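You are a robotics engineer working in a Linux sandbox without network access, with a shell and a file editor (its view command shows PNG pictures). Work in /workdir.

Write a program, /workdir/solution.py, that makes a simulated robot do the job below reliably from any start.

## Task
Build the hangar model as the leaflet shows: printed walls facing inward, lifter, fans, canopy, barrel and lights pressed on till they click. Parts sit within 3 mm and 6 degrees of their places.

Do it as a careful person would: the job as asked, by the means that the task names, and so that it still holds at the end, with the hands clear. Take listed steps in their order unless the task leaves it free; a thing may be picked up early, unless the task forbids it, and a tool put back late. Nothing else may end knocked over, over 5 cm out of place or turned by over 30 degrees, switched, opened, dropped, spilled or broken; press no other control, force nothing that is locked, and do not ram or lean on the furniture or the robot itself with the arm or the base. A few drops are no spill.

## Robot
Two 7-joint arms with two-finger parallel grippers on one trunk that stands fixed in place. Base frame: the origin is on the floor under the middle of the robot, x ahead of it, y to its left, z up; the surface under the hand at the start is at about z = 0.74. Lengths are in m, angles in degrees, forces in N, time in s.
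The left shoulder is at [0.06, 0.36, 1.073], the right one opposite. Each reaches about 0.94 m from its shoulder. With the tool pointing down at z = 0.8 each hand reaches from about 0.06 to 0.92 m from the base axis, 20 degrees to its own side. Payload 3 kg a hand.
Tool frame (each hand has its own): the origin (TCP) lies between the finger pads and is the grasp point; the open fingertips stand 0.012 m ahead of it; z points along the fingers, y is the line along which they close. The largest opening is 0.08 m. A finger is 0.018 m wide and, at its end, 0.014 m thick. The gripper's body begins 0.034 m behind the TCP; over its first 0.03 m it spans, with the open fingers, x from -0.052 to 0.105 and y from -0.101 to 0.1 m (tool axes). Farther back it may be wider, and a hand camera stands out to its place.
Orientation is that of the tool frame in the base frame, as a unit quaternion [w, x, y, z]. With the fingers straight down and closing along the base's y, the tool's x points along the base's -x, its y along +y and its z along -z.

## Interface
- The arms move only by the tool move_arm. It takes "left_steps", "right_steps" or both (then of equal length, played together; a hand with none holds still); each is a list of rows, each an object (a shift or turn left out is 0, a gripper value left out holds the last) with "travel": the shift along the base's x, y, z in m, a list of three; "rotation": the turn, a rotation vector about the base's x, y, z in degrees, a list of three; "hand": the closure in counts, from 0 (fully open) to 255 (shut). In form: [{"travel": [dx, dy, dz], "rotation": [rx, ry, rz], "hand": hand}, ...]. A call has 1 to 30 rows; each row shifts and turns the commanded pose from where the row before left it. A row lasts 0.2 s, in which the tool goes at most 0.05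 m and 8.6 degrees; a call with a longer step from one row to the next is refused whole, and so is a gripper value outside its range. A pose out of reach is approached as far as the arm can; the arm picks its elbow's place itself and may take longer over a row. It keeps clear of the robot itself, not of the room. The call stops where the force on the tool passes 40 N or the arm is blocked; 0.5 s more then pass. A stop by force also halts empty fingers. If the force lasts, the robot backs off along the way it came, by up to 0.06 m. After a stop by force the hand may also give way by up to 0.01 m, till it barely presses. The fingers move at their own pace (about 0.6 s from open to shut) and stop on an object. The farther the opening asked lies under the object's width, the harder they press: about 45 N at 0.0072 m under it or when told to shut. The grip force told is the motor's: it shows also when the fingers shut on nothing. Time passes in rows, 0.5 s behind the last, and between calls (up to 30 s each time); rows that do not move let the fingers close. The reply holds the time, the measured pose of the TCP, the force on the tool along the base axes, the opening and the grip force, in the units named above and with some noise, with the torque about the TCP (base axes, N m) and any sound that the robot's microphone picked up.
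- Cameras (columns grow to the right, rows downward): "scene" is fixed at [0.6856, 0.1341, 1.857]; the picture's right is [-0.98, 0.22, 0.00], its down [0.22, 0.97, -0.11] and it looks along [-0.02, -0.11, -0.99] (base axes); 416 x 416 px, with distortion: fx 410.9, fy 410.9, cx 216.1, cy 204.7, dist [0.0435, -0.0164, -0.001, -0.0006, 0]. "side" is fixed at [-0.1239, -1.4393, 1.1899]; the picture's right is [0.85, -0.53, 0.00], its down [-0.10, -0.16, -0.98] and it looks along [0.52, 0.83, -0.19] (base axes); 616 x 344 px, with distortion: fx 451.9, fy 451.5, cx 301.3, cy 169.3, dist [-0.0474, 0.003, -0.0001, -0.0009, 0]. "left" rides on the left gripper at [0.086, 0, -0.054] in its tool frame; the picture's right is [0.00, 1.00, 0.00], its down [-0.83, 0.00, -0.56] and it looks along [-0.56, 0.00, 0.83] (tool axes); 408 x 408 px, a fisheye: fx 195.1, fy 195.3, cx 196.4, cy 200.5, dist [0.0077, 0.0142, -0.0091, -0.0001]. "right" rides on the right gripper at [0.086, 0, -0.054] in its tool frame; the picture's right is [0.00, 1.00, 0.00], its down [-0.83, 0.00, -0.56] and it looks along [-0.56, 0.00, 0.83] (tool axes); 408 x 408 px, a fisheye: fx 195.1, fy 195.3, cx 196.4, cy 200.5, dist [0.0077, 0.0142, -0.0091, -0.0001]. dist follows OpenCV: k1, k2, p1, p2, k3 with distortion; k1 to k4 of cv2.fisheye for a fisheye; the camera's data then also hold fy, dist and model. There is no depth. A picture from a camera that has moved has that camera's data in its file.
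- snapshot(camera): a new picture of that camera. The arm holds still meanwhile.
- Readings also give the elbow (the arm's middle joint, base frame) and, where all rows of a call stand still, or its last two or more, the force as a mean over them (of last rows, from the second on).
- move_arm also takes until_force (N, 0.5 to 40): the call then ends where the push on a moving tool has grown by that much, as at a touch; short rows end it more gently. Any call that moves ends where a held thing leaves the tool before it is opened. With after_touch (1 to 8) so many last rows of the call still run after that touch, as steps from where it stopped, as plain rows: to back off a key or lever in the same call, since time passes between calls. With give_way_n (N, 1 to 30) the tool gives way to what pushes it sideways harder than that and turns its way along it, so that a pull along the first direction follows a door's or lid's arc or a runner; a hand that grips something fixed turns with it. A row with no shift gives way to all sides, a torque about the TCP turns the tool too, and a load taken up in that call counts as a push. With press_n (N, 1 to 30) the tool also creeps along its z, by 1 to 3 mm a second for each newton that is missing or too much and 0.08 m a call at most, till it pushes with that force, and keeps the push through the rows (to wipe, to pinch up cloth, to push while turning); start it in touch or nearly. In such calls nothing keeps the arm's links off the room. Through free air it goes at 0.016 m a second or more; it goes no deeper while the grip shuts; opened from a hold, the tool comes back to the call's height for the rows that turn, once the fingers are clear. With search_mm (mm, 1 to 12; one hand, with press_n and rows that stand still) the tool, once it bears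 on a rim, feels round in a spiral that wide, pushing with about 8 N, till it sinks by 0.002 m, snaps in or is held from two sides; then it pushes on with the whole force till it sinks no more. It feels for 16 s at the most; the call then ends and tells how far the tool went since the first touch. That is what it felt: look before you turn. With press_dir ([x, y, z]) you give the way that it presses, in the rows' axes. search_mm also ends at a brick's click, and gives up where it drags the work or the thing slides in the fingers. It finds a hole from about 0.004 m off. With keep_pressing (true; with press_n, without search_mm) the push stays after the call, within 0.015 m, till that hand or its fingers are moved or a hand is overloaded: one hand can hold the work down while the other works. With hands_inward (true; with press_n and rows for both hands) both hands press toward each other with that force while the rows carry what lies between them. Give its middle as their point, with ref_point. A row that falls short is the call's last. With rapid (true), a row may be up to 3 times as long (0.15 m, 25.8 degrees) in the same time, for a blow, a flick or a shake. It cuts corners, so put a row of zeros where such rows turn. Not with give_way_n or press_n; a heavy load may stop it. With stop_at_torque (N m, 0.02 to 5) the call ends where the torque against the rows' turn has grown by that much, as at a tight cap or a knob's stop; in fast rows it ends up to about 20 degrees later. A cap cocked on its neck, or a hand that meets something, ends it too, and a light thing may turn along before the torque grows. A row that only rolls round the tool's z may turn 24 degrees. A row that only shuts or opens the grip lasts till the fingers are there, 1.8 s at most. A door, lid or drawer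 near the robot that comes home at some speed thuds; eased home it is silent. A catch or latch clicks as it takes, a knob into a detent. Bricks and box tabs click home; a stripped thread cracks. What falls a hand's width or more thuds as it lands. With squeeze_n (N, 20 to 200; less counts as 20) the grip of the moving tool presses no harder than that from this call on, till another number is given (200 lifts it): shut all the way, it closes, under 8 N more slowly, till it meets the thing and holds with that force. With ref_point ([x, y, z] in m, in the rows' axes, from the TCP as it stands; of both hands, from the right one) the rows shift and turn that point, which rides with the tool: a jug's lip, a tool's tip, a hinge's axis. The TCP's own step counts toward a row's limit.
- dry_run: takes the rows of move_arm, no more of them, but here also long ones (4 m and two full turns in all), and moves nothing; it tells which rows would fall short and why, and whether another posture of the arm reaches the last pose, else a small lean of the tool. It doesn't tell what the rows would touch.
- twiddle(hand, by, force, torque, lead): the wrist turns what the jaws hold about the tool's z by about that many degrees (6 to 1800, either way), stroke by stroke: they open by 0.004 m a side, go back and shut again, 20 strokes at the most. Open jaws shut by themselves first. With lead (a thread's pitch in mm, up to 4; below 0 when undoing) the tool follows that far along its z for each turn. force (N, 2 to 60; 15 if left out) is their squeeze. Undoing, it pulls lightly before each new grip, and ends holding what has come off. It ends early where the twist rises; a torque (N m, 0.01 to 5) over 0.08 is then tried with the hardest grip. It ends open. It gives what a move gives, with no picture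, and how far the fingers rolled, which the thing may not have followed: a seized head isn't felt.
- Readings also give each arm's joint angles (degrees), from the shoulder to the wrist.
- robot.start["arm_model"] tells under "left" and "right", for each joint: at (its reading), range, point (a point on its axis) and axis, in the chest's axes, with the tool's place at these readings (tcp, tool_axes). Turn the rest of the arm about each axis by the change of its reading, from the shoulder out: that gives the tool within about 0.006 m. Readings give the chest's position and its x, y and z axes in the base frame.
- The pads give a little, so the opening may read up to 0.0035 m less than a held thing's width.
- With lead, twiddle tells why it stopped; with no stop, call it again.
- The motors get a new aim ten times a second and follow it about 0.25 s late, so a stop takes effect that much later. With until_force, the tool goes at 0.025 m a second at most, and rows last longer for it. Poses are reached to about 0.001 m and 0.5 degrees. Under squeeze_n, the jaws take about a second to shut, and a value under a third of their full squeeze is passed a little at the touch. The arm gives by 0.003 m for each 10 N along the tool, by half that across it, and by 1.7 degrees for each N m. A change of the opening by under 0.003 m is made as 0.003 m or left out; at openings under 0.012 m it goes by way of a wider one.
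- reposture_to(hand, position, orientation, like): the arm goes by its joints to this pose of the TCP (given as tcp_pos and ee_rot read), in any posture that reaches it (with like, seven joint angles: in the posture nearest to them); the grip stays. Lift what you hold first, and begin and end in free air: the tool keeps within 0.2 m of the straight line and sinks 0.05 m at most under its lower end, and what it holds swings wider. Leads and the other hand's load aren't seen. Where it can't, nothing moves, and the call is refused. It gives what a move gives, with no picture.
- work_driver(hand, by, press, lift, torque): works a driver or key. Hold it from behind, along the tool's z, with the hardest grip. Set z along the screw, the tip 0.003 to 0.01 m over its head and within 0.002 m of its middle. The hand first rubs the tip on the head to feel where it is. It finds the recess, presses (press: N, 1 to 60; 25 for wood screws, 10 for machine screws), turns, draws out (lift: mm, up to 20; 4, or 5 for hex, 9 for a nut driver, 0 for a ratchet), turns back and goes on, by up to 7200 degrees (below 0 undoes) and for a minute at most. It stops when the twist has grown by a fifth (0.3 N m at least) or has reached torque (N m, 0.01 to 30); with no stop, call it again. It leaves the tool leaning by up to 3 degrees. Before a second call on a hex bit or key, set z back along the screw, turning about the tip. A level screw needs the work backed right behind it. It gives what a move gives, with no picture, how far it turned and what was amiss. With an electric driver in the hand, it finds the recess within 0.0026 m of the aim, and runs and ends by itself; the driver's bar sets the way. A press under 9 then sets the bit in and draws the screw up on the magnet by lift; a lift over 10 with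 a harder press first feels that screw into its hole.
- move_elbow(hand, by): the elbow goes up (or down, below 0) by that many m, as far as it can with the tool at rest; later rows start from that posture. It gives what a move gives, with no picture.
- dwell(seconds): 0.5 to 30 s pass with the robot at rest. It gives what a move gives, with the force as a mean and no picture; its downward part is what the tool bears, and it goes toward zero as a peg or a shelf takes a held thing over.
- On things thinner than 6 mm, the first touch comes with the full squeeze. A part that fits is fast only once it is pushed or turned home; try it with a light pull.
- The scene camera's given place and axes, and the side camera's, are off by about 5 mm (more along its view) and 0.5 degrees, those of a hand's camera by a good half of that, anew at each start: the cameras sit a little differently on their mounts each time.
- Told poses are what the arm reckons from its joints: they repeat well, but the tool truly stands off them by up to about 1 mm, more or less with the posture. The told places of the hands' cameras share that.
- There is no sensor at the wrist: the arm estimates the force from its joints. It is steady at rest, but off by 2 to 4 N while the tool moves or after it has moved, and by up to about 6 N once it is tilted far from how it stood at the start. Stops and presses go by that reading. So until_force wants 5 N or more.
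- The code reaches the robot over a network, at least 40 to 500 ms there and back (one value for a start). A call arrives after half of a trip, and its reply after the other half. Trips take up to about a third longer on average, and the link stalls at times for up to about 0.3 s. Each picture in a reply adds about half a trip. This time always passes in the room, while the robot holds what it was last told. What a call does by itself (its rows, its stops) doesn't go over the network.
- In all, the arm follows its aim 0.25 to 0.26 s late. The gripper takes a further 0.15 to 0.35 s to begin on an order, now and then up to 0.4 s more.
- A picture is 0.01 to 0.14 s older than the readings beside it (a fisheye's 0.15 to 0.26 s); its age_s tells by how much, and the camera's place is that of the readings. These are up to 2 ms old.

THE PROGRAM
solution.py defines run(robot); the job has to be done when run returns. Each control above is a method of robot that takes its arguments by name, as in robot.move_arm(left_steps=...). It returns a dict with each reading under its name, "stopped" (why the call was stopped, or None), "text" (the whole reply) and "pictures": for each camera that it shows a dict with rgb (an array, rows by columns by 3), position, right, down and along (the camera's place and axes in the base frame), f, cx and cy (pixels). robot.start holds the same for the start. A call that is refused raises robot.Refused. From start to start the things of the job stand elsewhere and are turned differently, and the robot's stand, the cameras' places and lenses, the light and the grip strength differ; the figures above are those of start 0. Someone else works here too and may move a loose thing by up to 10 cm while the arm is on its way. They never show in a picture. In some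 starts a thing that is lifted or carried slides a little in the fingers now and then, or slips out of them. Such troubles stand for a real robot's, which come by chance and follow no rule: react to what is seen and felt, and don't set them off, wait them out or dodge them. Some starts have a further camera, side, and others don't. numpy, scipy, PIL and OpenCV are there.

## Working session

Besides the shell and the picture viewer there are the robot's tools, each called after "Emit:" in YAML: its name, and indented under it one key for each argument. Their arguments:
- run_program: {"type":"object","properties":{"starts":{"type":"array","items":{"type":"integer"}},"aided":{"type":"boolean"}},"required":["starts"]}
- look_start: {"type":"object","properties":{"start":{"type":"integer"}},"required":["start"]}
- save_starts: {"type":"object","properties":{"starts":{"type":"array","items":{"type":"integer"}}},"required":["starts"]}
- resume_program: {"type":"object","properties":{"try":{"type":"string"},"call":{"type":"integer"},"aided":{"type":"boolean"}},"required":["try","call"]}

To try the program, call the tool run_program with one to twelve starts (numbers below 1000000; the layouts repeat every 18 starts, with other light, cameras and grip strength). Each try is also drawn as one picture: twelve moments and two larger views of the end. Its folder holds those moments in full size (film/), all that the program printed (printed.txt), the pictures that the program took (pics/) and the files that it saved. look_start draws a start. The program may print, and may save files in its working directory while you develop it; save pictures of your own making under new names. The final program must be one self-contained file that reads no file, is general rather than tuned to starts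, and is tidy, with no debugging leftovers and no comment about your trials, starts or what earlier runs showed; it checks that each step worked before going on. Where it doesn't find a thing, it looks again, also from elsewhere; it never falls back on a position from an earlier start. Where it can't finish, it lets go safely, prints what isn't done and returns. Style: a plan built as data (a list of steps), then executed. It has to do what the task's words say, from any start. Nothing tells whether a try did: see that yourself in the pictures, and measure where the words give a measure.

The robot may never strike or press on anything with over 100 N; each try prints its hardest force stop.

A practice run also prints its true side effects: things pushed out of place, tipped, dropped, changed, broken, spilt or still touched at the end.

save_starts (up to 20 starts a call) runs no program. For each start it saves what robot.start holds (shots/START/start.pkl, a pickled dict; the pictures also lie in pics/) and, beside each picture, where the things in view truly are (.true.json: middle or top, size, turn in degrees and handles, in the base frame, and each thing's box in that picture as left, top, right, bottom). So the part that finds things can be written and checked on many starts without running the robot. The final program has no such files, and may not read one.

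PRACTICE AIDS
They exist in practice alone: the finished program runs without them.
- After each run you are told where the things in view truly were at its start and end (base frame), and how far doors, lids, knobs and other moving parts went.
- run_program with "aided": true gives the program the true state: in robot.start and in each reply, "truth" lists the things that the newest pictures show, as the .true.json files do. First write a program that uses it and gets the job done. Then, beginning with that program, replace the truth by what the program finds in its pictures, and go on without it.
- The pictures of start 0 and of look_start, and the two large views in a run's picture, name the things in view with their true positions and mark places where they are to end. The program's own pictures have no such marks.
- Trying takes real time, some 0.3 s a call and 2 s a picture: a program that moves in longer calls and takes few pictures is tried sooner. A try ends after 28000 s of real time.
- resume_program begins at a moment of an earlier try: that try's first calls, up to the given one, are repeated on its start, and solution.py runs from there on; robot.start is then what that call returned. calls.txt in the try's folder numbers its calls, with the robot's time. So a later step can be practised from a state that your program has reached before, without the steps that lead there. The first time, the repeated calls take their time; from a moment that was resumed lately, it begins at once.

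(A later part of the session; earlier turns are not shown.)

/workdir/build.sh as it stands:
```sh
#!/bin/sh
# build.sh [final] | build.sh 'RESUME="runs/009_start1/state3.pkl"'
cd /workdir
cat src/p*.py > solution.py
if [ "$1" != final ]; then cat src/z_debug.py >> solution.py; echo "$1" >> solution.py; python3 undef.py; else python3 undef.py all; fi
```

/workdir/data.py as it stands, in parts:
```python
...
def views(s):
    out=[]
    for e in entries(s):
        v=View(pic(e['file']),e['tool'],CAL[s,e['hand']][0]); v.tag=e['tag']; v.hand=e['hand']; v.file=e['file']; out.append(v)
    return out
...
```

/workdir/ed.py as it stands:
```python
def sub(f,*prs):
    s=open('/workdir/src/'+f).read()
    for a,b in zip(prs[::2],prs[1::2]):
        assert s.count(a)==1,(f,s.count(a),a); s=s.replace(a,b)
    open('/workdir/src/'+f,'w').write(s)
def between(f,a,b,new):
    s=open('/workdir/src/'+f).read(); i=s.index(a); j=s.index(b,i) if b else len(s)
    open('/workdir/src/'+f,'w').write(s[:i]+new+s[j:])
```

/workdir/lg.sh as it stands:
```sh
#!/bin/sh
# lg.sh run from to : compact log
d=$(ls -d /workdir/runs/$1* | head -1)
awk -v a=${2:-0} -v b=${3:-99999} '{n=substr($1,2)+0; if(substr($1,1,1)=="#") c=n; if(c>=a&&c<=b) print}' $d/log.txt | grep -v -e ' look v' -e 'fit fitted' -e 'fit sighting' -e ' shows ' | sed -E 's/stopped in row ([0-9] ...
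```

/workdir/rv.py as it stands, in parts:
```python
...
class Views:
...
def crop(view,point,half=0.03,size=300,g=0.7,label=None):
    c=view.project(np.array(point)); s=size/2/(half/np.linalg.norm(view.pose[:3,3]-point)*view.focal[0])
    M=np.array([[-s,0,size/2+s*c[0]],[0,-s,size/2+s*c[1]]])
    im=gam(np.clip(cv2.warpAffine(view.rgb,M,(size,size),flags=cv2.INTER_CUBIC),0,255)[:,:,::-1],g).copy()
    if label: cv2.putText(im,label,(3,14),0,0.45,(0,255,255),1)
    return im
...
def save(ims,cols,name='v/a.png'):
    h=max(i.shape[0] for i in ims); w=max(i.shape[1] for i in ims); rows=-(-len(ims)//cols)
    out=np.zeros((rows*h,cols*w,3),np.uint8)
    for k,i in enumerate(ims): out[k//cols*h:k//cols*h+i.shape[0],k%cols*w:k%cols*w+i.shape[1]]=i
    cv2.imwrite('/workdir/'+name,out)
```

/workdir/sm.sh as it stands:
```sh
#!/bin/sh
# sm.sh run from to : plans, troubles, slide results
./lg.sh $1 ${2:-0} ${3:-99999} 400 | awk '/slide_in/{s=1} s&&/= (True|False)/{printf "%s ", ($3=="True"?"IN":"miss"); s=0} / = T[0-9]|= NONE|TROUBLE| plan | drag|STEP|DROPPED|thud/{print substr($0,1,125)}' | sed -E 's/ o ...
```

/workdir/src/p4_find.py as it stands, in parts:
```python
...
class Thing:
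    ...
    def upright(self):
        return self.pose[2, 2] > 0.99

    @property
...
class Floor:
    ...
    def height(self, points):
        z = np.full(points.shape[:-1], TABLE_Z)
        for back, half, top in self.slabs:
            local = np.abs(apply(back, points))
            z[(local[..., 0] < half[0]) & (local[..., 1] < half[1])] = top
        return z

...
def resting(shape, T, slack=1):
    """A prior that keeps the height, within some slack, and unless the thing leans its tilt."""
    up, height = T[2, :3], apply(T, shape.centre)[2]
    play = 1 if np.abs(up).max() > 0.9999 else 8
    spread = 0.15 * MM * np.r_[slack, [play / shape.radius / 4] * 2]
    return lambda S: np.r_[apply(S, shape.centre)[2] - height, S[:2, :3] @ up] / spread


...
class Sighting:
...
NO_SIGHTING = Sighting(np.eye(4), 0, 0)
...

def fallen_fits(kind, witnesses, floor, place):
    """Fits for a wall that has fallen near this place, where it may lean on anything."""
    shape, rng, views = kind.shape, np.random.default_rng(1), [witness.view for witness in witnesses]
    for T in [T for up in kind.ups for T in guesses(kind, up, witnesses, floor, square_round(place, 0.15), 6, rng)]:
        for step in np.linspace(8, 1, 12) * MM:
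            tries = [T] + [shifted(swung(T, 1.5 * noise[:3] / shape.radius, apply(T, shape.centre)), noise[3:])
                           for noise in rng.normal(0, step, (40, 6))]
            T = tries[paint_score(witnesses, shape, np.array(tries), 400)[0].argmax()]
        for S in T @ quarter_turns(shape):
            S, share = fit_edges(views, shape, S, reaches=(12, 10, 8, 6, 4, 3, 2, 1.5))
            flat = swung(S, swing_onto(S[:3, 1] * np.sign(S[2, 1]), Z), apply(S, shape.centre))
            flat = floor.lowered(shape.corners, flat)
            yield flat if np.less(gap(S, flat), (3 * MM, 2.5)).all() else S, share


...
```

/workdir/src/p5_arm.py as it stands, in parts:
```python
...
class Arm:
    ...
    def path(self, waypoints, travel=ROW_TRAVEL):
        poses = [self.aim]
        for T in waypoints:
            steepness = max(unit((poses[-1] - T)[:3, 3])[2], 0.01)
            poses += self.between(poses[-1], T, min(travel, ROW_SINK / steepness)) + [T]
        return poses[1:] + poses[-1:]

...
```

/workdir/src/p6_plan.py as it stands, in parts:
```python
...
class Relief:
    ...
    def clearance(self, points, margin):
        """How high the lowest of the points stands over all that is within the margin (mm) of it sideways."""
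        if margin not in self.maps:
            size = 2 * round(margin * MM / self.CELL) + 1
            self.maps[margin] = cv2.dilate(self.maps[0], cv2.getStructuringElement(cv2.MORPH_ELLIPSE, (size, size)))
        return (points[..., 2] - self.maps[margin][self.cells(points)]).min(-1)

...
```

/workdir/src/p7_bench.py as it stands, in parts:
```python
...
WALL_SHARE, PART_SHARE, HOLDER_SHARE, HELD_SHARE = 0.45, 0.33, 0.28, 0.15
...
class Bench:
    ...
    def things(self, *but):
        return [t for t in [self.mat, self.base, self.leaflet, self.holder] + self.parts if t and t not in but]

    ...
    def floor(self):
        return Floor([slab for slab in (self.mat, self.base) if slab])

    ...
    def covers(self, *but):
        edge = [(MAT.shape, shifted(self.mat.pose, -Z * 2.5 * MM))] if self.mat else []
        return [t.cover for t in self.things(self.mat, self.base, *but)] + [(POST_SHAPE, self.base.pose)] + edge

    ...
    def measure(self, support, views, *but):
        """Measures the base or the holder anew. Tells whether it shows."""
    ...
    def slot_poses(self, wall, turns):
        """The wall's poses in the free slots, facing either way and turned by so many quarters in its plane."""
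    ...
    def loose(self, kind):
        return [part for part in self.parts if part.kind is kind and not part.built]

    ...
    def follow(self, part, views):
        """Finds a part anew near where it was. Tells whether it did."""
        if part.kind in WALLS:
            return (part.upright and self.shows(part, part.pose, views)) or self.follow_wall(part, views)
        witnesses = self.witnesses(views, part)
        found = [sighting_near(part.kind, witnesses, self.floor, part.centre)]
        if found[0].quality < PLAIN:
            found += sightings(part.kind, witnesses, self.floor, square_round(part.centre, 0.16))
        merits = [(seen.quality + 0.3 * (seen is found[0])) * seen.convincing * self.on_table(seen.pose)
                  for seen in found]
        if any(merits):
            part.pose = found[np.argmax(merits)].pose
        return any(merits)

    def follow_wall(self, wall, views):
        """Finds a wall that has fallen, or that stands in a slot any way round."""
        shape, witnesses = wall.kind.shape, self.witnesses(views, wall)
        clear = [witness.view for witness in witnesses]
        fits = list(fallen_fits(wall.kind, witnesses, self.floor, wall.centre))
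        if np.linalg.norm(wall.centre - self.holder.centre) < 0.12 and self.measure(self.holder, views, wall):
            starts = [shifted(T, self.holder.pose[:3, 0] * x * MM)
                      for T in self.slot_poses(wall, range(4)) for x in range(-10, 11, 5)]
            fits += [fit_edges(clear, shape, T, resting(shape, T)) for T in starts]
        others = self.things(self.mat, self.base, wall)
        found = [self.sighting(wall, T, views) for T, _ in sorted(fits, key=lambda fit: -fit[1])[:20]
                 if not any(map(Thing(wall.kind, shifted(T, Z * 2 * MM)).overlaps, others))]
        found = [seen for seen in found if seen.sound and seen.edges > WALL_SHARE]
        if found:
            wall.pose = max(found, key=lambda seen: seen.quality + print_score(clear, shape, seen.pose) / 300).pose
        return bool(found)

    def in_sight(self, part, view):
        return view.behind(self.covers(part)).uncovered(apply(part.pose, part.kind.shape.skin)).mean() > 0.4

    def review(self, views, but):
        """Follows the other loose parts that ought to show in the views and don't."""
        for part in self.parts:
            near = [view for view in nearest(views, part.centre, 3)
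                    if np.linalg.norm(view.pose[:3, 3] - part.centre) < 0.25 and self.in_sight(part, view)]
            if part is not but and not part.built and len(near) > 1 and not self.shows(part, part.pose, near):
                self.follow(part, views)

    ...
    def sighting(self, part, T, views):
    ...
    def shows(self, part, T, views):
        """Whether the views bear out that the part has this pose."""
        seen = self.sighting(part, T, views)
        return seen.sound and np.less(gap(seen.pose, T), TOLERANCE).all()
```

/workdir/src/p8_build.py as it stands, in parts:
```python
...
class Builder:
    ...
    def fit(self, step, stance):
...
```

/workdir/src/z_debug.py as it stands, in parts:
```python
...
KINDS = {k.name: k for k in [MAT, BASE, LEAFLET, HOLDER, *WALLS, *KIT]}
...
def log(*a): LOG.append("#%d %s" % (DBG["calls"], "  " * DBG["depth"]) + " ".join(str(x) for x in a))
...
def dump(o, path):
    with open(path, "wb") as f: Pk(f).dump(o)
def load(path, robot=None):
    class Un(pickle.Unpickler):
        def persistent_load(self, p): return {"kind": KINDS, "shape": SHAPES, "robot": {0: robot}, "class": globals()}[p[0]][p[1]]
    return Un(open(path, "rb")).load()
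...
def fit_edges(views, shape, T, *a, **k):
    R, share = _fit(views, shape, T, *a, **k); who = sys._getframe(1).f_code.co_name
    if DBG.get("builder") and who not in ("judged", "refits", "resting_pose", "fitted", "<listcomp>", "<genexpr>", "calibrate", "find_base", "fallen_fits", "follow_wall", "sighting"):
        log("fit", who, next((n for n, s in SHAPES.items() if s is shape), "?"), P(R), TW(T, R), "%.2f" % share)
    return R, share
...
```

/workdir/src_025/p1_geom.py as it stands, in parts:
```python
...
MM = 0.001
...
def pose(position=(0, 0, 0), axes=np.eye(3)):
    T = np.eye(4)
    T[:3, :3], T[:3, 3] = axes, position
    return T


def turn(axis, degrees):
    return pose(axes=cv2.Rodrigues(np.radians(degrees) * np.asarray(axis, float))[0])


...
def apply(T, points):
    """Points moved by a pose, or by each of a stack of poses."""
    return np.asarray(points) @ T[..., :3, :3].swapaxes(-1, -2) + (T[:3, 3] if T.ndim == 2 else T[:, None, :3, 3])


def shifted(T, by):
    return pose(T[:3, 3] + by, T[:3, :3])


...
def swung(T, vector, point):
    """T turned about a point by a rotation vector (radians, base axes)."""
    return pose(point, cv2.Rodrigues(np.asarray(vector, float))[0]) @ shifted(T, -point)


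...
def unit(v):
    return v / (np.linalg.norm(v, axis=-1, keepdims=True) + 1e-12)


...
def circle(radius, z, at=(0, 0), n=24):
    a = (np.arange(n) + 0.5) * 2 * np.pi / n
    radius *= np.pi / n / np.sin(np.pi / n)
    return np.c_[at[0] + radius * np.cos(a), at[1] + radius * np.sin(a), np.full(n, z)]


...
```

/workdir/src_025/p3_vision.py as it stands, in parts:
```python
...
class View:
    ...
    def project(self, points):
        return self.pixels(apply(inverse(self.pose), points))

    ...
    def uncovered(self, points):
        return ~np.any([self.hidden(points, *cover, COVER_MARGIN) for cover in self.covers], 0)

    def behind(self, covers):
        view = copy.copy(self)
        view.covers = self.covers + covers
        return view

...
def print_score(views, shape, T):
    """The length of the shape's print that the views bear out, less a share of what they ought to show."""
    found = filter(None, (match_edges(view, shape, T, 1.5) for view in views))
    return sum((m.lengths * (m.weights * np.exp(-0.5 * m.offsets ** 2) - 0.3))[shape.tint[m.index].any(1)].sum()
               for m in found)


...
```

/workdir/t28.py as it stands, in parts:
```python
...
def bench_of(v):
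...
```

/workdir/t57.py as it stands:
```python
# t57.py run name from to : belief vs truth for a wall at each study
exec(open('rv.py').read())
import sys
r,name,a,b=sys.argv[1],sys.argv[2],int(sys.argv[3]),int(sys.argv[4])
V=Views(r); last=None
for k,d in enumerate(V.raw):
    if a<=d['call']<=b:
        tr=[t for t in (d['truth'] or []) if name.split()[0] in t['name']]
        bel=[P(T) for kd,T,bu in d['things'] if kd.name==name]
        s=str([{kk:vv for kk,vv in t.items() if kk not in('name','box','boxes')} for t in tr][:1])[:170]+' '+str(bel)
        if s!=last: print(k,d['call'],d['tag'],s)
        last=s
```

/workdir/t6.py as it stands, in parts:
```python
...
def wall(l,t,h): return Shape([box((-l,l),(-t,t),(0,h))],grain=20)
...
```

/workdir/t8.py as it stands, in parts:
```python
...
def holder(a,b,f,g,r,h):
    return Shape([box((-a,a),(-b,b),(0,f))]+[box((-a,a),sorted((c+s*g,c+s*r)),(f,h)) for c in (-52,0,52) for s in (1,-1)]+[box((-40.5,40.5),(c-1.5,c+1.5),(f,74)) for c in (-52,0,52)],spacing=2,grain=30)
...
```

```bash
cd /workdir && python3 t57.py 029_start77 "pipe wall" 467 480;  python3 t57.py 029_start63 "door wall" 223 240; python3 t57.py 029_start63 "door wall" 296 400 | cut -c1-150;  python3 t57.py 029_start63 "window wall" 525 545; python3 t57.py 029_start71 "door wall" 100 900 | head -12; ./sm.sh 029_start71 | grep -n "STEP 1"
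```

```text
135 471 look_from [{'centre': [0.8, 0.285, 0.79], 'size': [0.081, 0.003, 0.068], 'yaw': -90.0, 'tilt': 6, 'foot_top_z': [0.756, 0.824]}] ['(797.4 284.1 750.0 y-90.3 t0.2)']
74 228 look_from [{'centre': [0.716, 0.253, 0.787], 'size': [0.081, 0.003, 0.068], 'yaw': -90.0, 'tilt': 4, 'foot_top_z': [0.75, 0.823]}] ['(714.6 257.7 750.2 y-89.9 t0.3)']
96 297 look_from [{'centre': [0.716, 0.253, 0.787], 'size': [0.081, 0.003, 0.068], 'yaw': -90.0, 'tilt': 4, 'foot_top_z': [0.75, 0.823]}] ['(714.6 257
100 312 sight [{'centre': [0.773, 0.009, 0.893], 'size': [0.081, 0.003, 0.068], 'yaw': -90.0, 'tilt': 4, 'foot_top_z': [0.856, 0.93]}] []
101 314 sight [{'centre': [0.772, 0.009, 0.879], 'size': [0.081, 0.003, 0.068], 'yaw': -90.0, 'tilt': 4, 'foot_top_z': [0.842, 0.916]}] []
102 319 sight [{'centre': [0.773, 0.009, 0.89], 'size': [0.081, 0.003, 0.068], 'yaw': -90.0, 'tilt': 4, 'foot_top_z': [0.853, 0.926]}] []
103 321 sight [{'centre': [0.772, 0.009, 0.879], 'size': [0.081, 0.003, 0.068], 'yaw': -90.0, 'tilt': 4, 'foot_top_z': [0.843, 0.916]}] []
104 328 sight [{'centre': [0.773, 0.008, 0.889], 'size': [0.081, 0.003, 0.068], 'yaw': -90.0, 'tilt': 4, 'foot_top_z': [0.852, 0.926]}] []
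105 330 sight [{'centre': [0.772, 0.009, 0.879], 'size': [0.081, 0.003, 0.068], 'yaw': -90.0, 'tilt': 4, 'foot_top_z': [0.843, 0.916]}] []
106 334 sight [{'centre': [0.772, 0.007, 0.889], 'size': [0.081, 0.003, 0.068], 'yaw': -90.0, 'tilt': 4, 'foot_top_z': [0.852, 0.925]}] []
107 336 sight [{'centre': [0.772, 0.009, 0.879], 'size': [0.081, 0.003, 0.068], 'yaw': -90.0, 'tilt': 4, 'foot_top_z': [0.843, 0.916]}] []
108 344 sight [{'centre': [0.773, 0.012, 0.888], 'size': [0.081, 0.003, 0.068], 'yaw': -90.0, 'tilt': 3, 'foot_top_z': [0.852, 0.924]}] []
109 346 sight [{'centre': [0.772, 0.008, 0.878], 'size': [0.081, 0.003, 0.068], 'yaw': -90.0, 'tilt': 4, 'foot_top_z': [0.841, 0.915]}] []
110 351 sight [{'centre': [0.773, 0.008, 0.889], 'size': [0.081, 0.003, 0.068], 'yaw': -90.0, 'tilt': 4, 'foot_top_z': [0.853, 0.926]}] []
111 353 sight [{'centre': [0.772, 0.008, 0.88], 'size': [0.081, 0.003, 0.068], 'yaw': -90.0, 'tilt': 4, 'foot_top_z': [0.843, 0.916]}] []
112 357 sight [{'centre': [0.771, 0.008, 0.889], 'size': [0.081, 0.003, 0.068], 'yaw': -90.0, 'tilt': 4, 'foot_top_z': [0.853, 0.926]}] []
113 359 sight [{'centre': [0.772, 0.008, 0.879], 'size': [0.081, 0.003, 0.068], 'yaw': -90.0, 'tilt': 4, 'foot_top_z': [0.842, 0.915]}] []
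114 363 sight [{'centre': [0.773, 0.007, 0.889], 'size': [0.081, 0.003, 0.068], 'yaw': -90.0, 'tilt': 3, 'foot_top_z': [0.853, 0.926]}] []
115 365 sight [{'centre': [0.772, 0.007, 0.88], 'size': [0.081, 0.003, 0.068], 'yaw': -90.0, 'tilt': 4, 'foot_top_z': [0.843, 0.916]}] []
116 371 set_down [{'centre': [0.714, 0.252, 0.821], 'size': [0.081, 0.003, 0.068], 'yaw': -90.0, 'tilt': 3, 'foot_top_z': [0.784, 0.857]}] []
117 381 look_from [{'centre': [0.752, 0.253, 0.752], 'size': [0.081, 0.003, 0.068], 'yaw': -90.0, 'tilt': 90, 'foot_top_z': [0.75, 0.753]}] ['(714.9 2
121 391 look_from [{'centre': [0.752, 0.253, 0.752], 'size': [0.081, 0.003, 0.068], 'yaw': -90.0, 'tilt': 90, 'foot_top_z': [0.75, 0.753]}] ['(723.6 2
124 400 look_from [{'centre': [0.752, 0.253, 0.752], 'size': [0.081, 0.003, 0.068], 'yaw': -90.0, 'tilt': 90, 'foot_top_z': [0.75, 0.753]}] ['(718.9 2
159 530 look_from [{'centre': [0.797, 0.328, 0.79], 'size': [0.081, 0.003, 0.068], 'yaw': -90.0, 'tilt': 5, 'foot_top_z': [0.756, 0.824]}] ['(796.9 312.0 750.0 y-90.2 t0.2)']
163 540 look_from [{'centre': [0.797, 0.328, 0.79], 'size': [0.081, 0.003, 0.068], 'yaw': -90.0, 'tilt': 5, 'foot_top_z': [0.756, 0.824]}] ['(738.1 230.6 751.7 y179.9 t89.9)']
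41 102 take [{'centre': [0.646, 0.285, 0.79], 'size': [0.081, 0.003, 0.068], 'yaw': -90.0, 'tilt': 0, 'foot_top_z': [0.756, 0.824]}] ['(645.3 285.0 756.0 y-90.0 t0.0)']
74 229 look_from [{'centre': [0.707, 0.064, 0.8], 'size': [0.081, 0.003, 0.068], 'yaw': -87.0, 'tilt': 10, 'foot_top_z': [0.766, 0.833]}] ['(699.2 64.5 766.1 y-89.9 t0.1)']
78 240 look_from [{'centre': [0.707, 0.064, 0.8], 'size': [0.081, 0.003, 0.068], 'yaw': -87.0, 'tilt': 10, 'foot_top_z': [0.766, 0.833]}] []
94 280 look_from [{'centre': [0.707, 0.064, 0.8], 'size': [0.081, 0.003, 0.068], 'yaw': -87.0, 'tilt': 10, 'foot_top_z': [0.766, 0.833]}] ['(863.7 202.0 804.5 y-90.3 t151.2)']
97 287 look_from [{'centre': [0.707, 0.064, 0.8], 'size': [0.081, 0.003, 0.068], 'yaw': -87.0, 'tilt': 10, 'foot_top_z': [0.766, 0.833]}] ['(854.0 107.5 687.9 y91.2 t19.0)']
100 294 look_from [{'centre': [0.707, 0.064, 0.8], 'size': [0.081, 0.003, 0.068], 'yaw': -87.0, 'tilt': 10, 'foot_top_z': [0.766, 0.833]}] ['(654.3 77.1 784.9 y68.0 t83.9)']
103 302 look_from [{'centre': [0.707, 0.064, 0.8], 'size': [0.081, 0.003, 0.068], 'yaw': -87.0, 'tilt': 10, 'foot_top_z': [0.766, 0.833]}] []
121 346 look_from [{'centre': [0.707, 0.064, 0.8], 'size': [0.081, 0.003, 0.068], 'yaw': -87.0, 'tilt': 10, 'foot_top_z': [0.766, 0.833]}] ['(830.9 199.9 744.6 y89.9 t28.7)']
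124 353 look_from [{'centre': [0.707, 0.064, 0.8], 'size': [0.081, 0.003, 0.068], 'yaw': -87.0, 'tilt': 10, 'foot_top_z': [0.766, 0.833]}] ['(843.9 212.1 686.1 y173.3 t88.3)']
127 360 look_from [{'centre': [0.707, 0.064, 0.8], 'size': [0.081, 0.003, 0.068], 'yaw': -87.0, 'tilt': 10, 'foot_top_z': [0.766, 0.833]}] ['(855.5 162.1 693.3 y90.9 t23.1)']
130 368 look_from [{'centre': [0.707, 0.064, 0.8], 'size': [0.081, 0.003, 0.068], 'yaw': -87.0, 'tilt': 10, 'foot_top_z': [0.766, 0.833]}] []
146 408 look_from [{'centre': [0.707, 0.064, 0.8], 'size': [0.081, 0.003, 0.068], 'yaw': -87.0, 'tilt': 10, 'foot_top_z': [0.766, 0.833]}] ['(831.5 200.7 743.9 y91.3 t30.0)']
14:IN #203 STEP 10 door wall(47.5, 60, 0) clock 467
27:#533 STEP 11 pipe wall(-95, 12.5, 0) clock 1261
50:#628 STEP 12 window wall(-47.5, 60, 0) clock 1562
```

```bash
cd /workdir; sed -n 186,275p src/p4_find.py; grep -n "def fit_edges" -A32 src/p3_vision.py | cut -d- -f2-; sed -n 1,14p t28.py
```

```text
def spun(poses, angles, pivots, places):
    """Poses turned about upright lines through the pivots, which then go to the places."""
    moves = np.tile(np.eye(4), (len(angles), 1, 1))
    moves[:, :3, :3] = Rotation.from_rotvec(np.outer(angles, Z)).as_matrix()
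    moves[:, :2, 3] = (places - (moves[:, :3, :3] @ pivots[..., None])[..., 0])[:, :2]
    return moves @ poses


def differs(kind, A, B):
    shape, angle = kind.shape, gap(A, B)[1]
    if A[:3, 2] @ B[:3, 2] > 0.9:
        angle = abs(wrapped(angle * kind.fold)) / kind.fold
    return angle > 35 or np.linalg.norm(apply(A, shape.centre) - apply(B, shape.centre)) > 0.015


def distinct(kind, poses, scores, count):
    kept = []
    for k in np.argsort(-scores)[:400]:
        if scores[k] > 0 and len(kept) < count and all(differs(kind, poses[k], T) for T in kept):
            kept.append(poses[k])
    return kept


def guesses(kind, up, witnesses, floor, grid, count, rng):
    """Poses with this axis up that fit the paints, drawn at random from where the paints show and then improved."""
    shape = kind.shape
    rest = swung(np.eye(4), swing_onto(up, Z), shape.centre)
    rest[2, 3] -= apply(rest, shape.corners)[:, 2].min()
    skin, facing = apply(rest, shape.skin), np.where(np.isin(shape.paint, ("dark", None)), -1, unit(shape.patch) @ up)
    upward = facing > facing.max() - 0.5
    middle = apply(rest, shape.centre) * (1, 1, 0)
    foot = apply(inverse(rest), [middle] if shape.radius < 0.05 else apply(rest, shape.corners) * (1, 1, 0))
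    drawn = []
    for paint in sorted(set(shape.paint[upward])):
        points = skin[upward & (shape.paint == paint)]
        cells = np.dstack([grid[..., :2], floor.height(grid) + 0.9 * points[:, 2].mean()])
        shown = np.maximum(ground_evidence(witnesses, paint, cells, 0.3), 0) ** 3
        odds = np.float64(shown / (cv2.GaussianBlur(shown, (0, 0), 5) + 0.05)).ravel() + 1e-9
        places = rng.choice(cells.reshape(-1, 3), count * int(100 + 5 * shape.radius / MM), p=odds / odds.sum())
        drawn.append(spun(rest, rng.uniform(0, 2 * np.pi, len(places)), rng.choice(points, len(places)), places))
    poses = floor.lowered(foot, np.concatenate(drawn))
    score, area = paint_score(witnesses, shape, poses, 80, goodwill=0.5)
    poses = np.array(distinct(kind, poses, score / np.sqrt(area + 50), count))
    for step in (6, 6, 4, 3, 2, 1.2, 0.8) * (len(poses) > 0):
        tries = np.repeat(poses, 24, 0)
        noise = rng.normal(0, step * MM, (len(tries), 3)) * (np.arange(len(tries)) % 24 > 0)[:, None]
        pivots = apply(tries, [shape.centre])[:, 0]
        tries = floor.lowered(foot, spun(tries, 2 * noise[:, 2] / shape.radius, pivots, pivots + noise))
        scores = paint_score(witnesses, shape, tries, 200)[0].reshape(-1, 24)
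        poses = tries[24 * np.arange(len(poses)) + scores.argmax(1)]
    return list(poses)


@dataclass
class Sighting:
    pose: np.ndarray
    paint: float
    edges: float

    @property
    def quality(self):
        return self.paint + 2 * self.edges

    @property
    def sound(self):
        return self.quality > 0.85 and self.edges > 0.25

    @property
    def convincing(self):
        return self.sound and self.paint > 0.2


NO_SIGHTING = Sighting(np.eye(4), 0, 0)
PLAIN = 1.6


def sighting_near(kind, witnesses, floor, place):
    """The likeliest pose of a thing of the kind that lies at about this place."""
    shape, rng, grid = kind.shape, np.random.default_rng(1), square_round(place, 0.012 + kind.shape.radius / 2)
    poses = np.array([T for up in kind.ups for T in guesses(kind, up, witnesses, floor, grid, 10, rng)])
    if not len(poses):
        return NO_SIGHTING
    score = paint_score(witnesses, shape, poses, goodwill=0.1)[0]
    for other, T in witnesses[0].covers:
        score *= other.distance(apply(inverse(T) @ poses, shape.skin[::8])).min(1) > -3 * MM
    kept = [rest for T in distinct(kind, poses, score - 0.5 * score.max(), 12) for rest in floor.rests(shape, T)]
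    return judged(kind, witnesses[:3], floor, kept) if kept else NO_SIGHTING


186:def fit_edges(views, shape, T, prior=None, reaches=(4, 3, 2, 1.5, 1.5)):
    """Refines a pose on the edges in the views. Gives it with the share of the edges that agree.

    A prior maps a pose to residuals, in standard deviations."""
    share = 0.0
    for reach in reaches:
        found = [m for m in (match_edges(view, shape, T, reach) for view in views) if m]
        if not found:
            return T, 0.0
        slopes, offsets, weights, lengths = (np.concatenate([getattr(m, name) for m in found])
                                             for name in ("slopes", "offsets", "weights", "lengths"))
        stiffness, pull = np.diag([1 / 0.01 ** 2] * 3 + [1 / 0.2 ** 2] * 3), np.zeros(6)
        if prior:
            now = prior(T)
            rates = np.array([prior(nudged(T, 1e-5 * e)) - now for e in np.eye(6)]).T / 1e-5
            stiffness, pull = stiffness + rates.T @ rates, -rates.T @ now
        twist = np.zeros(6)
        for width in (reach, reach / 2, reach / 3, reach / 3):
            w = weights * lengths / (1 + ((offsets - slopes @ twist) / width) ** 2) ** 2
            twist = np.linalg.solve(stiffness + slopes.T @ (slopes * w[:, None]), pull + slopes.T @ (w * offsets))
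        T = nudged(T, twist)
        share = (lengths * weights * np.exp(-0.5 * ((offsets - slopes @ twist) / 0.7) ** 2)).sum() / lengths.sum()
    return T, share


def print_score(views, shape, T):
    """The length of the shape's print that the views bear out, less a share of what they ought to show."""
    found = filter(None, (match_edges(view, shape, T, 1.5) for view in views))
    return sum((m.lengths * (m.weights * np.exp(-0.5 * m.offsets ** 2) - 0.3))[shape.tint[m.index].any(1)].sum()
               for m in found)


def crosswise_support(view, shape, T):
# regression: locate on logged study triples vs truth
exec(open('t23.py').read().split("if __name__=='__main__':\n")[0])
import re,time
def bench_of(v):
    b=Bench([T for k,T,_ in v.things if k is BASE][0])
    for k,T,bu in v.things:
        t=Thing(k,T.copy(),bu)
        if k is MAT: b.mat=t
        elif k is LEAFLET: b.leaflet=t
        elif k is HOLDER: b.holder=t
        elif k is not BASE: b.parts.append(t)
    return b
if __name__=='__main__':
 for pat in sys.argv[1:]:
```

```bash
cd /workdir && cat > t59.py <<'E'
# wall finder regression: t59.py [part/of] 
exec(open('t28.py').read().split("if __name__=='__main__':\n for")[0])
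import os
def cases():
    if os.path.exists('v/wallcases.pkl'): return pickle.load(open('v/wallcases.pkl','rb'))
    out=[]
    for d in sorted(glob.glob('runs/029_*')+glob.glob('runs/02[678]_*')+glob.glob('runs/022_start64')+glob.glob('runs/022_start55')+glob.glob('runs/018_start24')):
        if not os.path.exists(d+'/views.pkl'): continue
        r=d.split('/')[1]; V=Views(r); seen=set()
        for m in re.finditer(r'follow (\w+ wall)\(.*?\) \[v(\d+) v(\d+) v(\d+)\]',open(d+'/log.txt').read()):
            name,ks=m[1],[int(x) for x in m.groups()[1:]]
            tr=[t for k in ks for t in (V.raw[k]['truth'] or []) if name.split()[0] in t['name']]
            bel=[T for kd,T,bu in V.raw[ks[0]]['things'] if kd.name==name]
            if not tr or not bel: continue
            t=tr[0]; c=apply(bel[0],KINDS[name].shape.centre); far=np.linalg.norm(c-t['centre'])
            key=(name,tuple(t['centre']),t['tilt'],far<0.012,far>0.1)
            if key in seen or (t['tilt']==0 and far<0.004 and sum(o[5]==0 for o in out)>5): continue
            seen.add(key); out.append((r,name,ks,t,far,t['tilt']))
    pickle.dump(out,open('v/wallcases.pkl','wb')); return out
def case(i,cache={}):
    r,name,ks,t,far,_=cases()[i]
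    if r not in cache: cache.clear(); cache[r]=Views(r)
    vs=[cache[r][k] for k in ks]; b=bench_of(vs[0]); return b,b.loose(KINDS[name])[0],vs,t
if __name__=='__main__':
    C=cases(); idx=range(len(C))
    if len(sys.argv)>1: idx=eval(sys.argv[1])
    for i in idx:
        if i>=len(C): break
        r,name,ks,t,far,_=C[i]; b,w,vs,t=case(i); t0=time.time(); ok=b.follow(w,vs); dt=time.time()-t0
        z=apply(w.pose,w.kind.shape.corners)[:,2]; s=b.sighting(w,w.pose,vs); tilt=np.degrees(np.arccos(w.pose[2,2]))
        e=np.linalg.norm(w.centre-t['centre'])/MM; ez=np.abs([z.min(),z.max()]-np.array(t['foot_top_z'])).max()/MM
        good=ok and e<2.2 and ez<2.2
        print("%2d %s %s v%d far%3.0f t%3d | %s e%.1f ez%.1f t%.0f p%.2f e%.2f pr%.0f %.0fs %s"%(i,r[1:3]+r[9:],name[:4],ks[0],far/MM,t['tilt'],ok,e,ez,tilt,s.paint,s.edges,print_score([v.behind(b.covers(w)) for v in vs],w.kind.shape,w.pose),dt,'' if good else 'MISS' if not ok else 'WRONG'),flush=True)
E
python3 t59.py 'range(0)'; (OMP_NUM_THREADS=1 python3 t59.py 'range(0,99,2)' > v/w0.txt &  OMP_NUM_THREADS=1 python3 t59.py 'range(1,99,2)' > v/w1.txt; wait); sort -n v/w0.txt v/w1.txt
```

```text
 0 1824 wind v190 far  0 t  0 | True e0.3 ez0.2 t0 p0.37 e0.82 pr366 0s 
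 1 1824 pipe v198 far  0 t  0 | True e0.3 ez0.2 t0 p0.39 e0.80 pr294 0s 
 2 1824 pipe v204 far 38 t 76 | True e1.0 ez1.4 t104 p0.15 e0.86 pr0 8s 
 3 2255 wind v139 far  1 t  0 | True e0.7 ez0.3 t0 p0.42 e0.84 pr367 0s 
 4 2255 pipe v147 far  1 t  0 | True e0.7 ez0.3 t0 p0.43 e0.71 pr347 0s 
 5 2255 door v155 far  1 t  0 | True e0.7 ez0.2 t0 p0.50 e0.81 pr209 0s 
 6 2255 door v164 far 14 t  0 | True e0.7 ez0.4 t0 p0.48 e0.80 pr102 11s 
 7 2255 door v180 far  4 t  0 | True e4.5 ez0.1 t0 p0.40 e0.66 pr95 0s WRONG
 8 2264 pipe v137 far 63 t 79 | True e1.0 ez1.1 t78 p0.42 e0.68 pr835 9s 
 9 2764 pipe v0 far 63 t 79 | True e1.2 ez0.7 t78 p0.31 e0.69 pr742 10s 
10 2764 pipe v8 far  1 t 79 | True e1.2 ez1.0 t78 p0.35 e0.62 pr869 13s 
11 2764 pipe v14 far  1 t 90 | True e1.0 ez0.3 t90 p0.54 e0.62 pr815 11s 
12 2764 pipe v41 far  1 t 90 | True e1.4 ez0.2 t90 p0.49 e0.61 pr759 11s 
13 2764 pipe v55 far 29 t 90 | True e0.8 ez0.4 t90 p0.52 e0.65 pr798 10s 
14 2764 pipe v58 far  1 t 90 | True e1.0 ez0.4 t90 p0.35 e0.62 pr750 12s 
15 2764 pipe v67 far  3 t 85 | True e0.9 ez0.8 t85 p0.32 e0.62 pr821 11s 
16 2764 pipe v86 far243 t 90 | True e292.7 ez42.0 t112 p-0.32 e0.92 pr0 5s WRONG
17 2764 pipe v113 far 10 t 90 | True e1.5 ez1.4 t89 p0.61 e0.61 pr831 17s 
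18 2764 pipe v140 far  1 t 90 | True e1.2 ez0.9 t89 p0.61 e0.60 pr853 16s 
19 2864 pipe v1 far391 t 90 | True e543.3 ez44.1 t106 p0.20 e0.83 pr0 7s WRONG
20 2961 pipe v78 far 81 t 90 | True e1.4 ez0.7 t90 p0.17 e0.82 pr0 11s 
21 2961 pipe v81 far  1 t 90 | True e1.3 ez0.4 t90 p0.20 e0.76 pr0 12s 
22 2961 wind v110 far 84 t 90 | True e0.7 ez3.7 t84 p0.41 e0.57 pr310 9s WRONG
23 2961 wind v113 far  1 t 90 | True e0.7 ez0.9 t90 p0.43 e0.68 pr424 12s 
24 2961 wind v116 far 44 t 97 | True e0.7 ez0.6 t97 p0.42 e0.65 pr410 13s 
25 2961 wind v119 far  1 t 97 | True e1.3 ez0.6 t96 p0.44 e0.67 pr493 13s 
26 2961 wind v122 far 37 t 92 | True e0.6 ez0.6 t91 p0.46 e0.66 pr468 15s 
27 2961 wind v125 far  1 t 92 | True e0.8 ez1.1 t91 p0.43 e0.65 pr518 13s 
28 2963 door v75 far  6 t  4 | True e5.7 ez4.7 t0 p0.47 e0.31 pr-116 0s WRONG
29 2963 door v118 far 48 t 90 | True e5.7 ez0.4 t90 p0.52 e0.49 pr136 11s WRONG
30 2963 door v121 far  6 t 90 | True e3.0 ez16.7 t105 p0.62 e0.45 pr175 9s WRONG
31 2963 pipe v130 far 50 t 90 | True e1.1 ez1.2 t89 p0.43 e0.70 pr740 13s 
32 2963 pipe v133 far  1 t 90 | True e1.3 ez1.2 t89 p0.32 e0.66 pr738 11s 
33 2963 pipe v136 far  2 t 87 | True e0.4 ez0.3 t87 p0.39 e0.66 pr813 14s 
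34 2963 pipe v139 far 10 t 90 | True e0.8 ez0.4 t90 p0.46 e0.60 pr809 9s 
35 2963 wind v160 far 17 t  5 | True e94.6 ez70.6 t90 p0.08 e0.73 pr0 11s WRONG
36 2963 wind v191 far 48 t  2 | True e1.4 ez1.3 t0 p0.32 e0.48 pr158 9s 
37 2963 wind v194 far  3 t  4 | True e302.0 ez18.8 t130 p0.21 e0.76 pr0 9s WRONG
38 2963 wind v221 far100 t  4 | False e99.6 ez67.0 t91 p-0.01 e0.45 pr10 10s MISS
39 2963 wind v246 far146 t  4 | True e174.1 ez37.9 t144 p0.07 e0.62 pr0 4s WRONG
40 2971 door v75 far  8 t 10 | False e7.9 ez1.1 t0 p0.25 e0.24 pr-61 7s MISS
41 2971 door v94 far198 t 10 | True e163.5 ez80.2 t19 p0.53 e0.68 pr0 5s WRONG
42 2971 door v100 far 25 t 10 | False e25.0 ez19.0 t84 p0.04 e0.14 pr0 7s MISS
43 2971 pipe v204 far 43 t 90 | True e0.9 ez0.5 t90 p0.05 e0.74 pr0 10s 
44 2971 pipe v207 far  1 t 90 | True e1.0 ez0.4 t90 p0.13 e0.76 pr0 11s 
45 2971 wind v236 far 48 t 90 | True e0.8 ez1.3 t91 p0.20 e0.75 pr0 11s 
46 2971 wind v239 far  1 t 90 | True e0.5 ez1.5 t91 p0.20 e0.71 pr0 14s 
47 2971 wind v242 far  9 t 90 | True e1.2 ez0.7 t90 p0.23 e0.86 pr0 11s 
48 2971 wind v253 far 45 t 90 | True e0.9 ez0.3 t90 p0.27 e0.67 pr0 11s 
49 2971 wind v289 far  1 t 90 | True e0.6 ez0.2 t90 p0.25 e0.76 pr0 9s 
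50 2977 door v100 far 44 t110 | True e0.2 ez0.9 t69 p0.08 e0.74 pr0 9s 
51 2977 door v103 far  0 t110 | True e0.5 ez0.7 t69 p0.19 e0.80 pr0 9s 
52 2977 door v106 far 48 t 96 | True e1.1 ez0.7 t95 p0.10 e0.78 pr0 7s 
53 2977 door v109 far  1 t 96 | True e1.1 ez0.7 t95 p0.13 e0.83 pr0 8s 
54 2977 door v112 far 50 t 90 | True e1.1 ez0.5 t90 p0.03 e0.75 pr0 7s 
55 2977 door v115 far  1 t 90 | True e1.1 ez0.5 t90 p0.15 e0.79 pr0 7s 
56 2977 pipe v136 far  7 t  6 | True e75.4 ez86.3 t43 p0.00 e0.56 pr0 11s WRONG
57 2977 pipe v139 far 75 t  6 | True e53.3 ez0.6 t180 p-0.34 e0.60 pr0 13s WRONG
58 2977 pipe v166 far129 t  6 | True e128.3 ez71.2 t90 p0.08 e0.79 pr0 13s WRONG
59 2977 pipe v170 far129 t  6 | True e128.5 ez71.5 t90 p0.08 e0.75 pr0 9s WRONG
60 2977 pipe v174 far129 t  6 | True e0.8 ez0.4 t4 p0.55 e0.61 pr566 8s 
61 2977 pipe v177 far  1 t  6 | True e0.8 ez0.4 t4 p0.50 e0.78 pr745 0s 
62 2977 wind v191 far 37 t 88 | True e0.6 ez1.4 t93 p0.32 e0.84 pr0 8s 
63 2977 wind v194 far  1 t 88 | True e1.0 ez0.5 t92 p0.34 e0.82 pr0 8s 
64 2977 wind v200 far  2 t 90 | True e0.6 ez0.3 t90 p0.29 e0.77 pr0 8s 
65 2977 wind v207 far  1 t 90 | True e1.0 ez0.3 t90 p0.63 e0.80 pr0 10s 
66 2977 wind v216 far  2 t179 | True e2.1 ez0.3 t0 p0.50 e0.76 pr0 0s 
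67 2977 door v216 far  8 t 90 | True e0.5 ez3.3 t89 p0.09 e0.85 pr0 7s WRONG
```

```bash
cd /workdir && cat > e1.py <<'E'
from ed import *
between('p7_bench.py','    def follow_wall(self','    def in_sight(self','''    def follow_wall(self, wall, views):
        """Finds a wall about as it stood, or else in a slot any way round, or fallen."""
        witnesses = self.witnesses(views, wall)
        fits = list(standing_fits(wall.kind, witnesses, [wall.pose]))
        if not wall.upright or self.likeliest(wall, views, fits).edges < 0.6:
            fits += fallen_fits(wall.kind, witnesses, self.floor, wall.centre)
            if np.linalg.norm(wall.centre - self.holder.centre) < 0.12 and self.measure(self.holder, views, wall):
                fits += standing_fits(wall.kind, witnesses, self.slot_poses(wall, range(4)))
        best = self.likeliest(wall, views, fits)
        if best.sound:
            wall.pose = best.pose
        return best.sound

    def likeliest(self, wall, views, fits):
        """Of the fits in which the wall is in sight and rests on something, the one that the views bear out best."""
        shape, relief, others = wall.kind.shape, self.relief(wall), self.things(self.mat, self.base, wall)
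        clear, found = [view.behind(self.covers(wall)) for view in views], [(0, NO_SIGHTING)]
        for T, share in sorted(fits, key=lambda fit: -fit[1])[:40]:
            skin, lifted = apply(T, shape.skin), Thing(wall.kind, shifted(T, Z * 2 * MM))
            rests = (skin[:, 2] - self.floor.height(skin)).min() > -3 * MM and relief.clearance(skin, 1.5) < 3 * MM
            in_sight = sum(view.uncovered(skin).mean() for view in clear) > 1
            if share > WALL_SHARE and rests and in_sight and not any(map(lifted.overlaps, others)):
                seen = Sighting(T, self.sighting(wall, T, views).paint, share)
                found.append((seen.quality + print_score(clear, shape, T) / 300, seen))
        return max(found, key=lambda pair: pair[0])[1]

''')
sub('p7_bench.py','''            return (part.upright and self.shows(part, part.pose, views)) or self.follow_wall(part, views)''','''            return self.follow_wall(part, views)''')
sub('p4_find.py','''def fallen_fits(''','''def standing_fits(kind, witnesses, poses):
    """Fits for a wall that stands at about one of the poses. Those in which it leans otherwise count less."""
    shape, views = kind.shape, [witness.view for witness in witnesses]
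    for T, slide in itertools.product(poses, (0, -6, 6)):
        along = unit(np.cross(T[:3, 1], Z))
        T = shifted(T, along * slide * MM)
        yield fit_edges(views, shape, T, resting(shape, T))
        for lean in (-0.08, 0.08):
            S = swung(T, along * lean, apply(T, shape.centre) - Z * 0.035)
            S, share = fit_edges(views, shape, S, reaches=(10, 8, 6, 4, 3, 2, 1.5))
            yield S, share - 0.06


def fallen_fits(''','''        return self.pose[2, 2] > 0.99
''','''        return self.pose[2, 2] > 0.99 and abs(self.pose[2, 0]) < 0.025
''')
E
python3 e1.py && ./build.sh && (OMP_NUM_THREADS=1 python3 t59.py '[0,3,6,7,16,19,22,28,29,30,35,36]' > v/w0.txt &  OMP_NUM_THREADS=1 python3 t59.py '[1,4,5,37,39,40,41,56,57,60,61,65,66,67]' > v/w1.txt; wait); sort -n v/w0.txt v/w1.txt
```

```text
 0 1824 wind v190 far  0 t  0 | True e0.5 ez0.0 t0 p0.37 e0.82 pr357 2s 
 1 1824 pipe v198 far  0 t  0 | True e1.2 ez0.1 t0 p0.39 e0.81 pr618 3s 
 3 2255 wind v139 far  1 t  0 | True e0.8 ez0.2 t0 p0.42 e0.84 pr362 2s 
 4 2255 pipe v147 far  1 t  0 | True e1.3 ez0.5 t0 p0.43 e0.71 pr430 3s 
 5 2255 door v155 far  1 t  0 | True e0.6 ez0.2 t0 p0.50 e0.81 pr170 2s 
 6 2255 door v164 far 14 t  0 | True e0.7 ez0.3 t0 p0.49 e0.79 pr98 23s 
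 7 2255 door v180 far  4 t  0 | True e0.8 ez0.2 t0 p0.48 e0.80 pr156 2s 
16 2764 pipe v86 far243 t 90 | True e280.6 ez45.5 t114 p0.26 e0.48 pr0 6s WRONG
19 2864 pipe v1 far391 t 90 | False e390.9 ez75.3 t0 p-0.41 e0.16 pr0 7s MISS
22 2961 wind v110 far 84 t 90 | True e0.7 ez3.7 t84 p0.41 e0.57 pr312 9s WRONG
28 2963 door v75 far  6 t  4 | True e1.1 ez0.3 t4 p0.49 e0.71 pr194 2s 
29 2963 door v118 far 48 t 90 | True e5.7 ez0.0 t90 p0.52 e0.49 pr126 16s WRONG
30 2963 door v121 far  6 t 90 | True e1.8 ez2.3 t88 p0.60 e0.67 pr359 10s WRONG
35 2963 wind v160 far 17 t  5 | True e0.7 ez0.5 t5 p0.42 e0.81 pr364 22s 
36 2963 wind v191 far 48 t  2 | True e2.4 ez2.6 t4 p0.51 e0.60 pr177 16s WRONG
37 2963 wind v194 far  3 t  4 | True e1.0 ez0.6 t4 p0.40 e0.82 pr358 19s 
39 2963 wind v246 far146 t  4 | True e145.8 ez16.7 t27 p0.72 e0.49 pr0 5s WRONG
40 2971 door v75 far  8 t 10 | False e7.9 ez1.1 t0 p0.25 e0.24 pr-61 9s MISS
41 2971 door v94 far198 t 10 | False e197.7 ez26.3 t151 p0.63 e0.37 pr0 7s MISS
56 2977 pipe v136 far  7 t  6 | True e0.5 ez0.3 t6 p0.47 e0.83 pr706 2s 
57 2977 pipe v139 far 75 t  6 | True e0.6 ez0.3 t6 p0.53 e0.75 pr1253 21s 
60 2977 pipe v174 far129 t  6 | True e0.7 ez0.4 t4 p0.55 e0.61 pr615 10s 
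61 2977 pipe v177 far  1 t  6 | True e0.3 ez0.1 t6 p0.48 e0.81 pr998 4s 
65 2977 wind v207 far  1 t 90 | True e1.2 ez0.0 t90 p0.64 e0.79 pr0 22s 
66 2977 wind v216 far  2 t179 | True e0.9 ez0.4 t0 p0.42 e0.86 pr0 2s 
67 2977 door v216 far  8 t 90 | True e1.1 ez0.0 t90 p0.09 e0.75 pr0 8s 
```

```bash
cd /workdir && cat > t58.py <<'E'
exec(open('t59.py').read().split("if __name__=='__main__':\n    C")[0])
ims=[]
for i in (29,40):
    b,w,vs,t=case(i); ims+=[crop(v,t['centre'],0.08,330,0.7,'case %d'%i) for v in vs]
save(ims,3)
E
python3 t58.py
```

```text
(no output)
```

View /workdir/v/a.png

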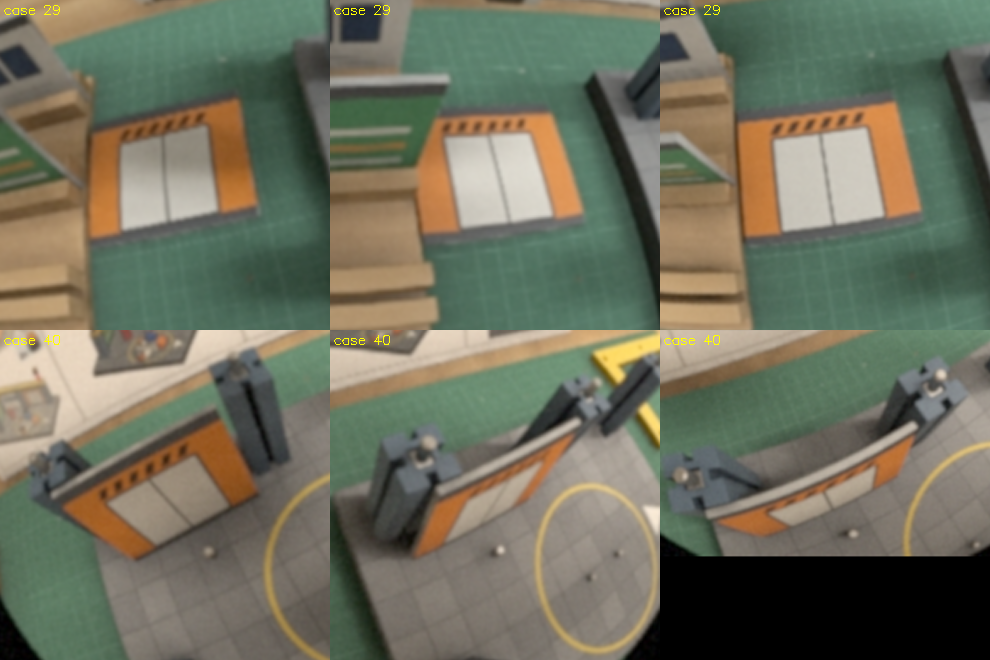

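```bash
cd /workdir; sed -n 144,148p src/p2_models.py; grep -n "def on_front" -A4 src/p2_models.py; grep -n "DARKER *[,=]" src/p[12]*.py | head -2; cat > t58.py <<'E'
exec(open('t59.py').read().split("if __name__=='__main__':\n    C")[0])
ims=[]
for i in (29,23,34):
    b,w,vs,t=case(i)
    if i==29: T=pose((0.752-0.034,0.253,0.7515))@turn(Z,-90)@turn(X,-90)
    else: b.follow(w,vs); T=w.pose
    x,z=np.meshgrid(np.arange(-45,45,0.2),np.arange(74,-6,-0.2))
    pts=apply(T,np.dstack([x,x*0-1.5,z])*MM); v=vs[2]
    px=np.float32(v.project(pts)); im=gam(np.clip(cv2.remap(v.rgb,px[...,0],px[...,1],cv2.INTER_CUBIC),0,255)[:,:,::-1],0.7).copy()
    for zz in range(0,70,10): cv2.line(im,(0,(74-zz)*5),(14,(74-zz)*5),(0,0,255))
    for xx in range(-40,41,10): cv2.line(im,((xx+45)*5,388),((xx+45)*5,400),(0,0,255))
    for p in w.kind.shape.edge[w.kind.shape.edge[:,1]<-0.001][::2]/MM: cv2.circle(im,(int((p[0]+45)*5),int((74-p[2])*5)),1,(255,0,255),-1)
    ims.append(im)
save(ims,3)
E
python3 t58.py
```

```text
WINDOW_WALL = wall_kind("window wall", "pale", [
    on_front(rectangle((x - 8.5, x + 8.5), (31, 52.7)), DARKER, "slate") for x in (-20, 0, 20)])
PIPE_WALL = wall_kind("pipe wall", "leaf", [
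    pipe(-24.5, 18, LIGHTER, "pale"), pipe(-15, 29, (1, 0, 0), "wood"), pipe(-5.3, 40, LIGHTER, "pale")])
DOOR_WALL = wall_kind("door wall", "orange", [on_front(rectangle((-23.5, 23.5), (0.2, 51)), GREYER, "pale")])
15:def on_front(outline, tint, paint):
16-    return Mark([(x, -1.5, z) for x, z in outline], tint, (0, -1, 0), paint)
17-
18-
19-def socket(radius, at=(0, 0)):
src/p2_models.py:5:DARKER, LIGHTER, YELLOWER, GREYER = (-1, -1, -1), (1, 1, 1), (1, 0.6, -1), (-0.5, 0.3, 1)
src/p2_models.py:20:    return Mark(circle(radius, 0, at, 12)[::-1], DARKER, (0, 0, -1), "dark")
```

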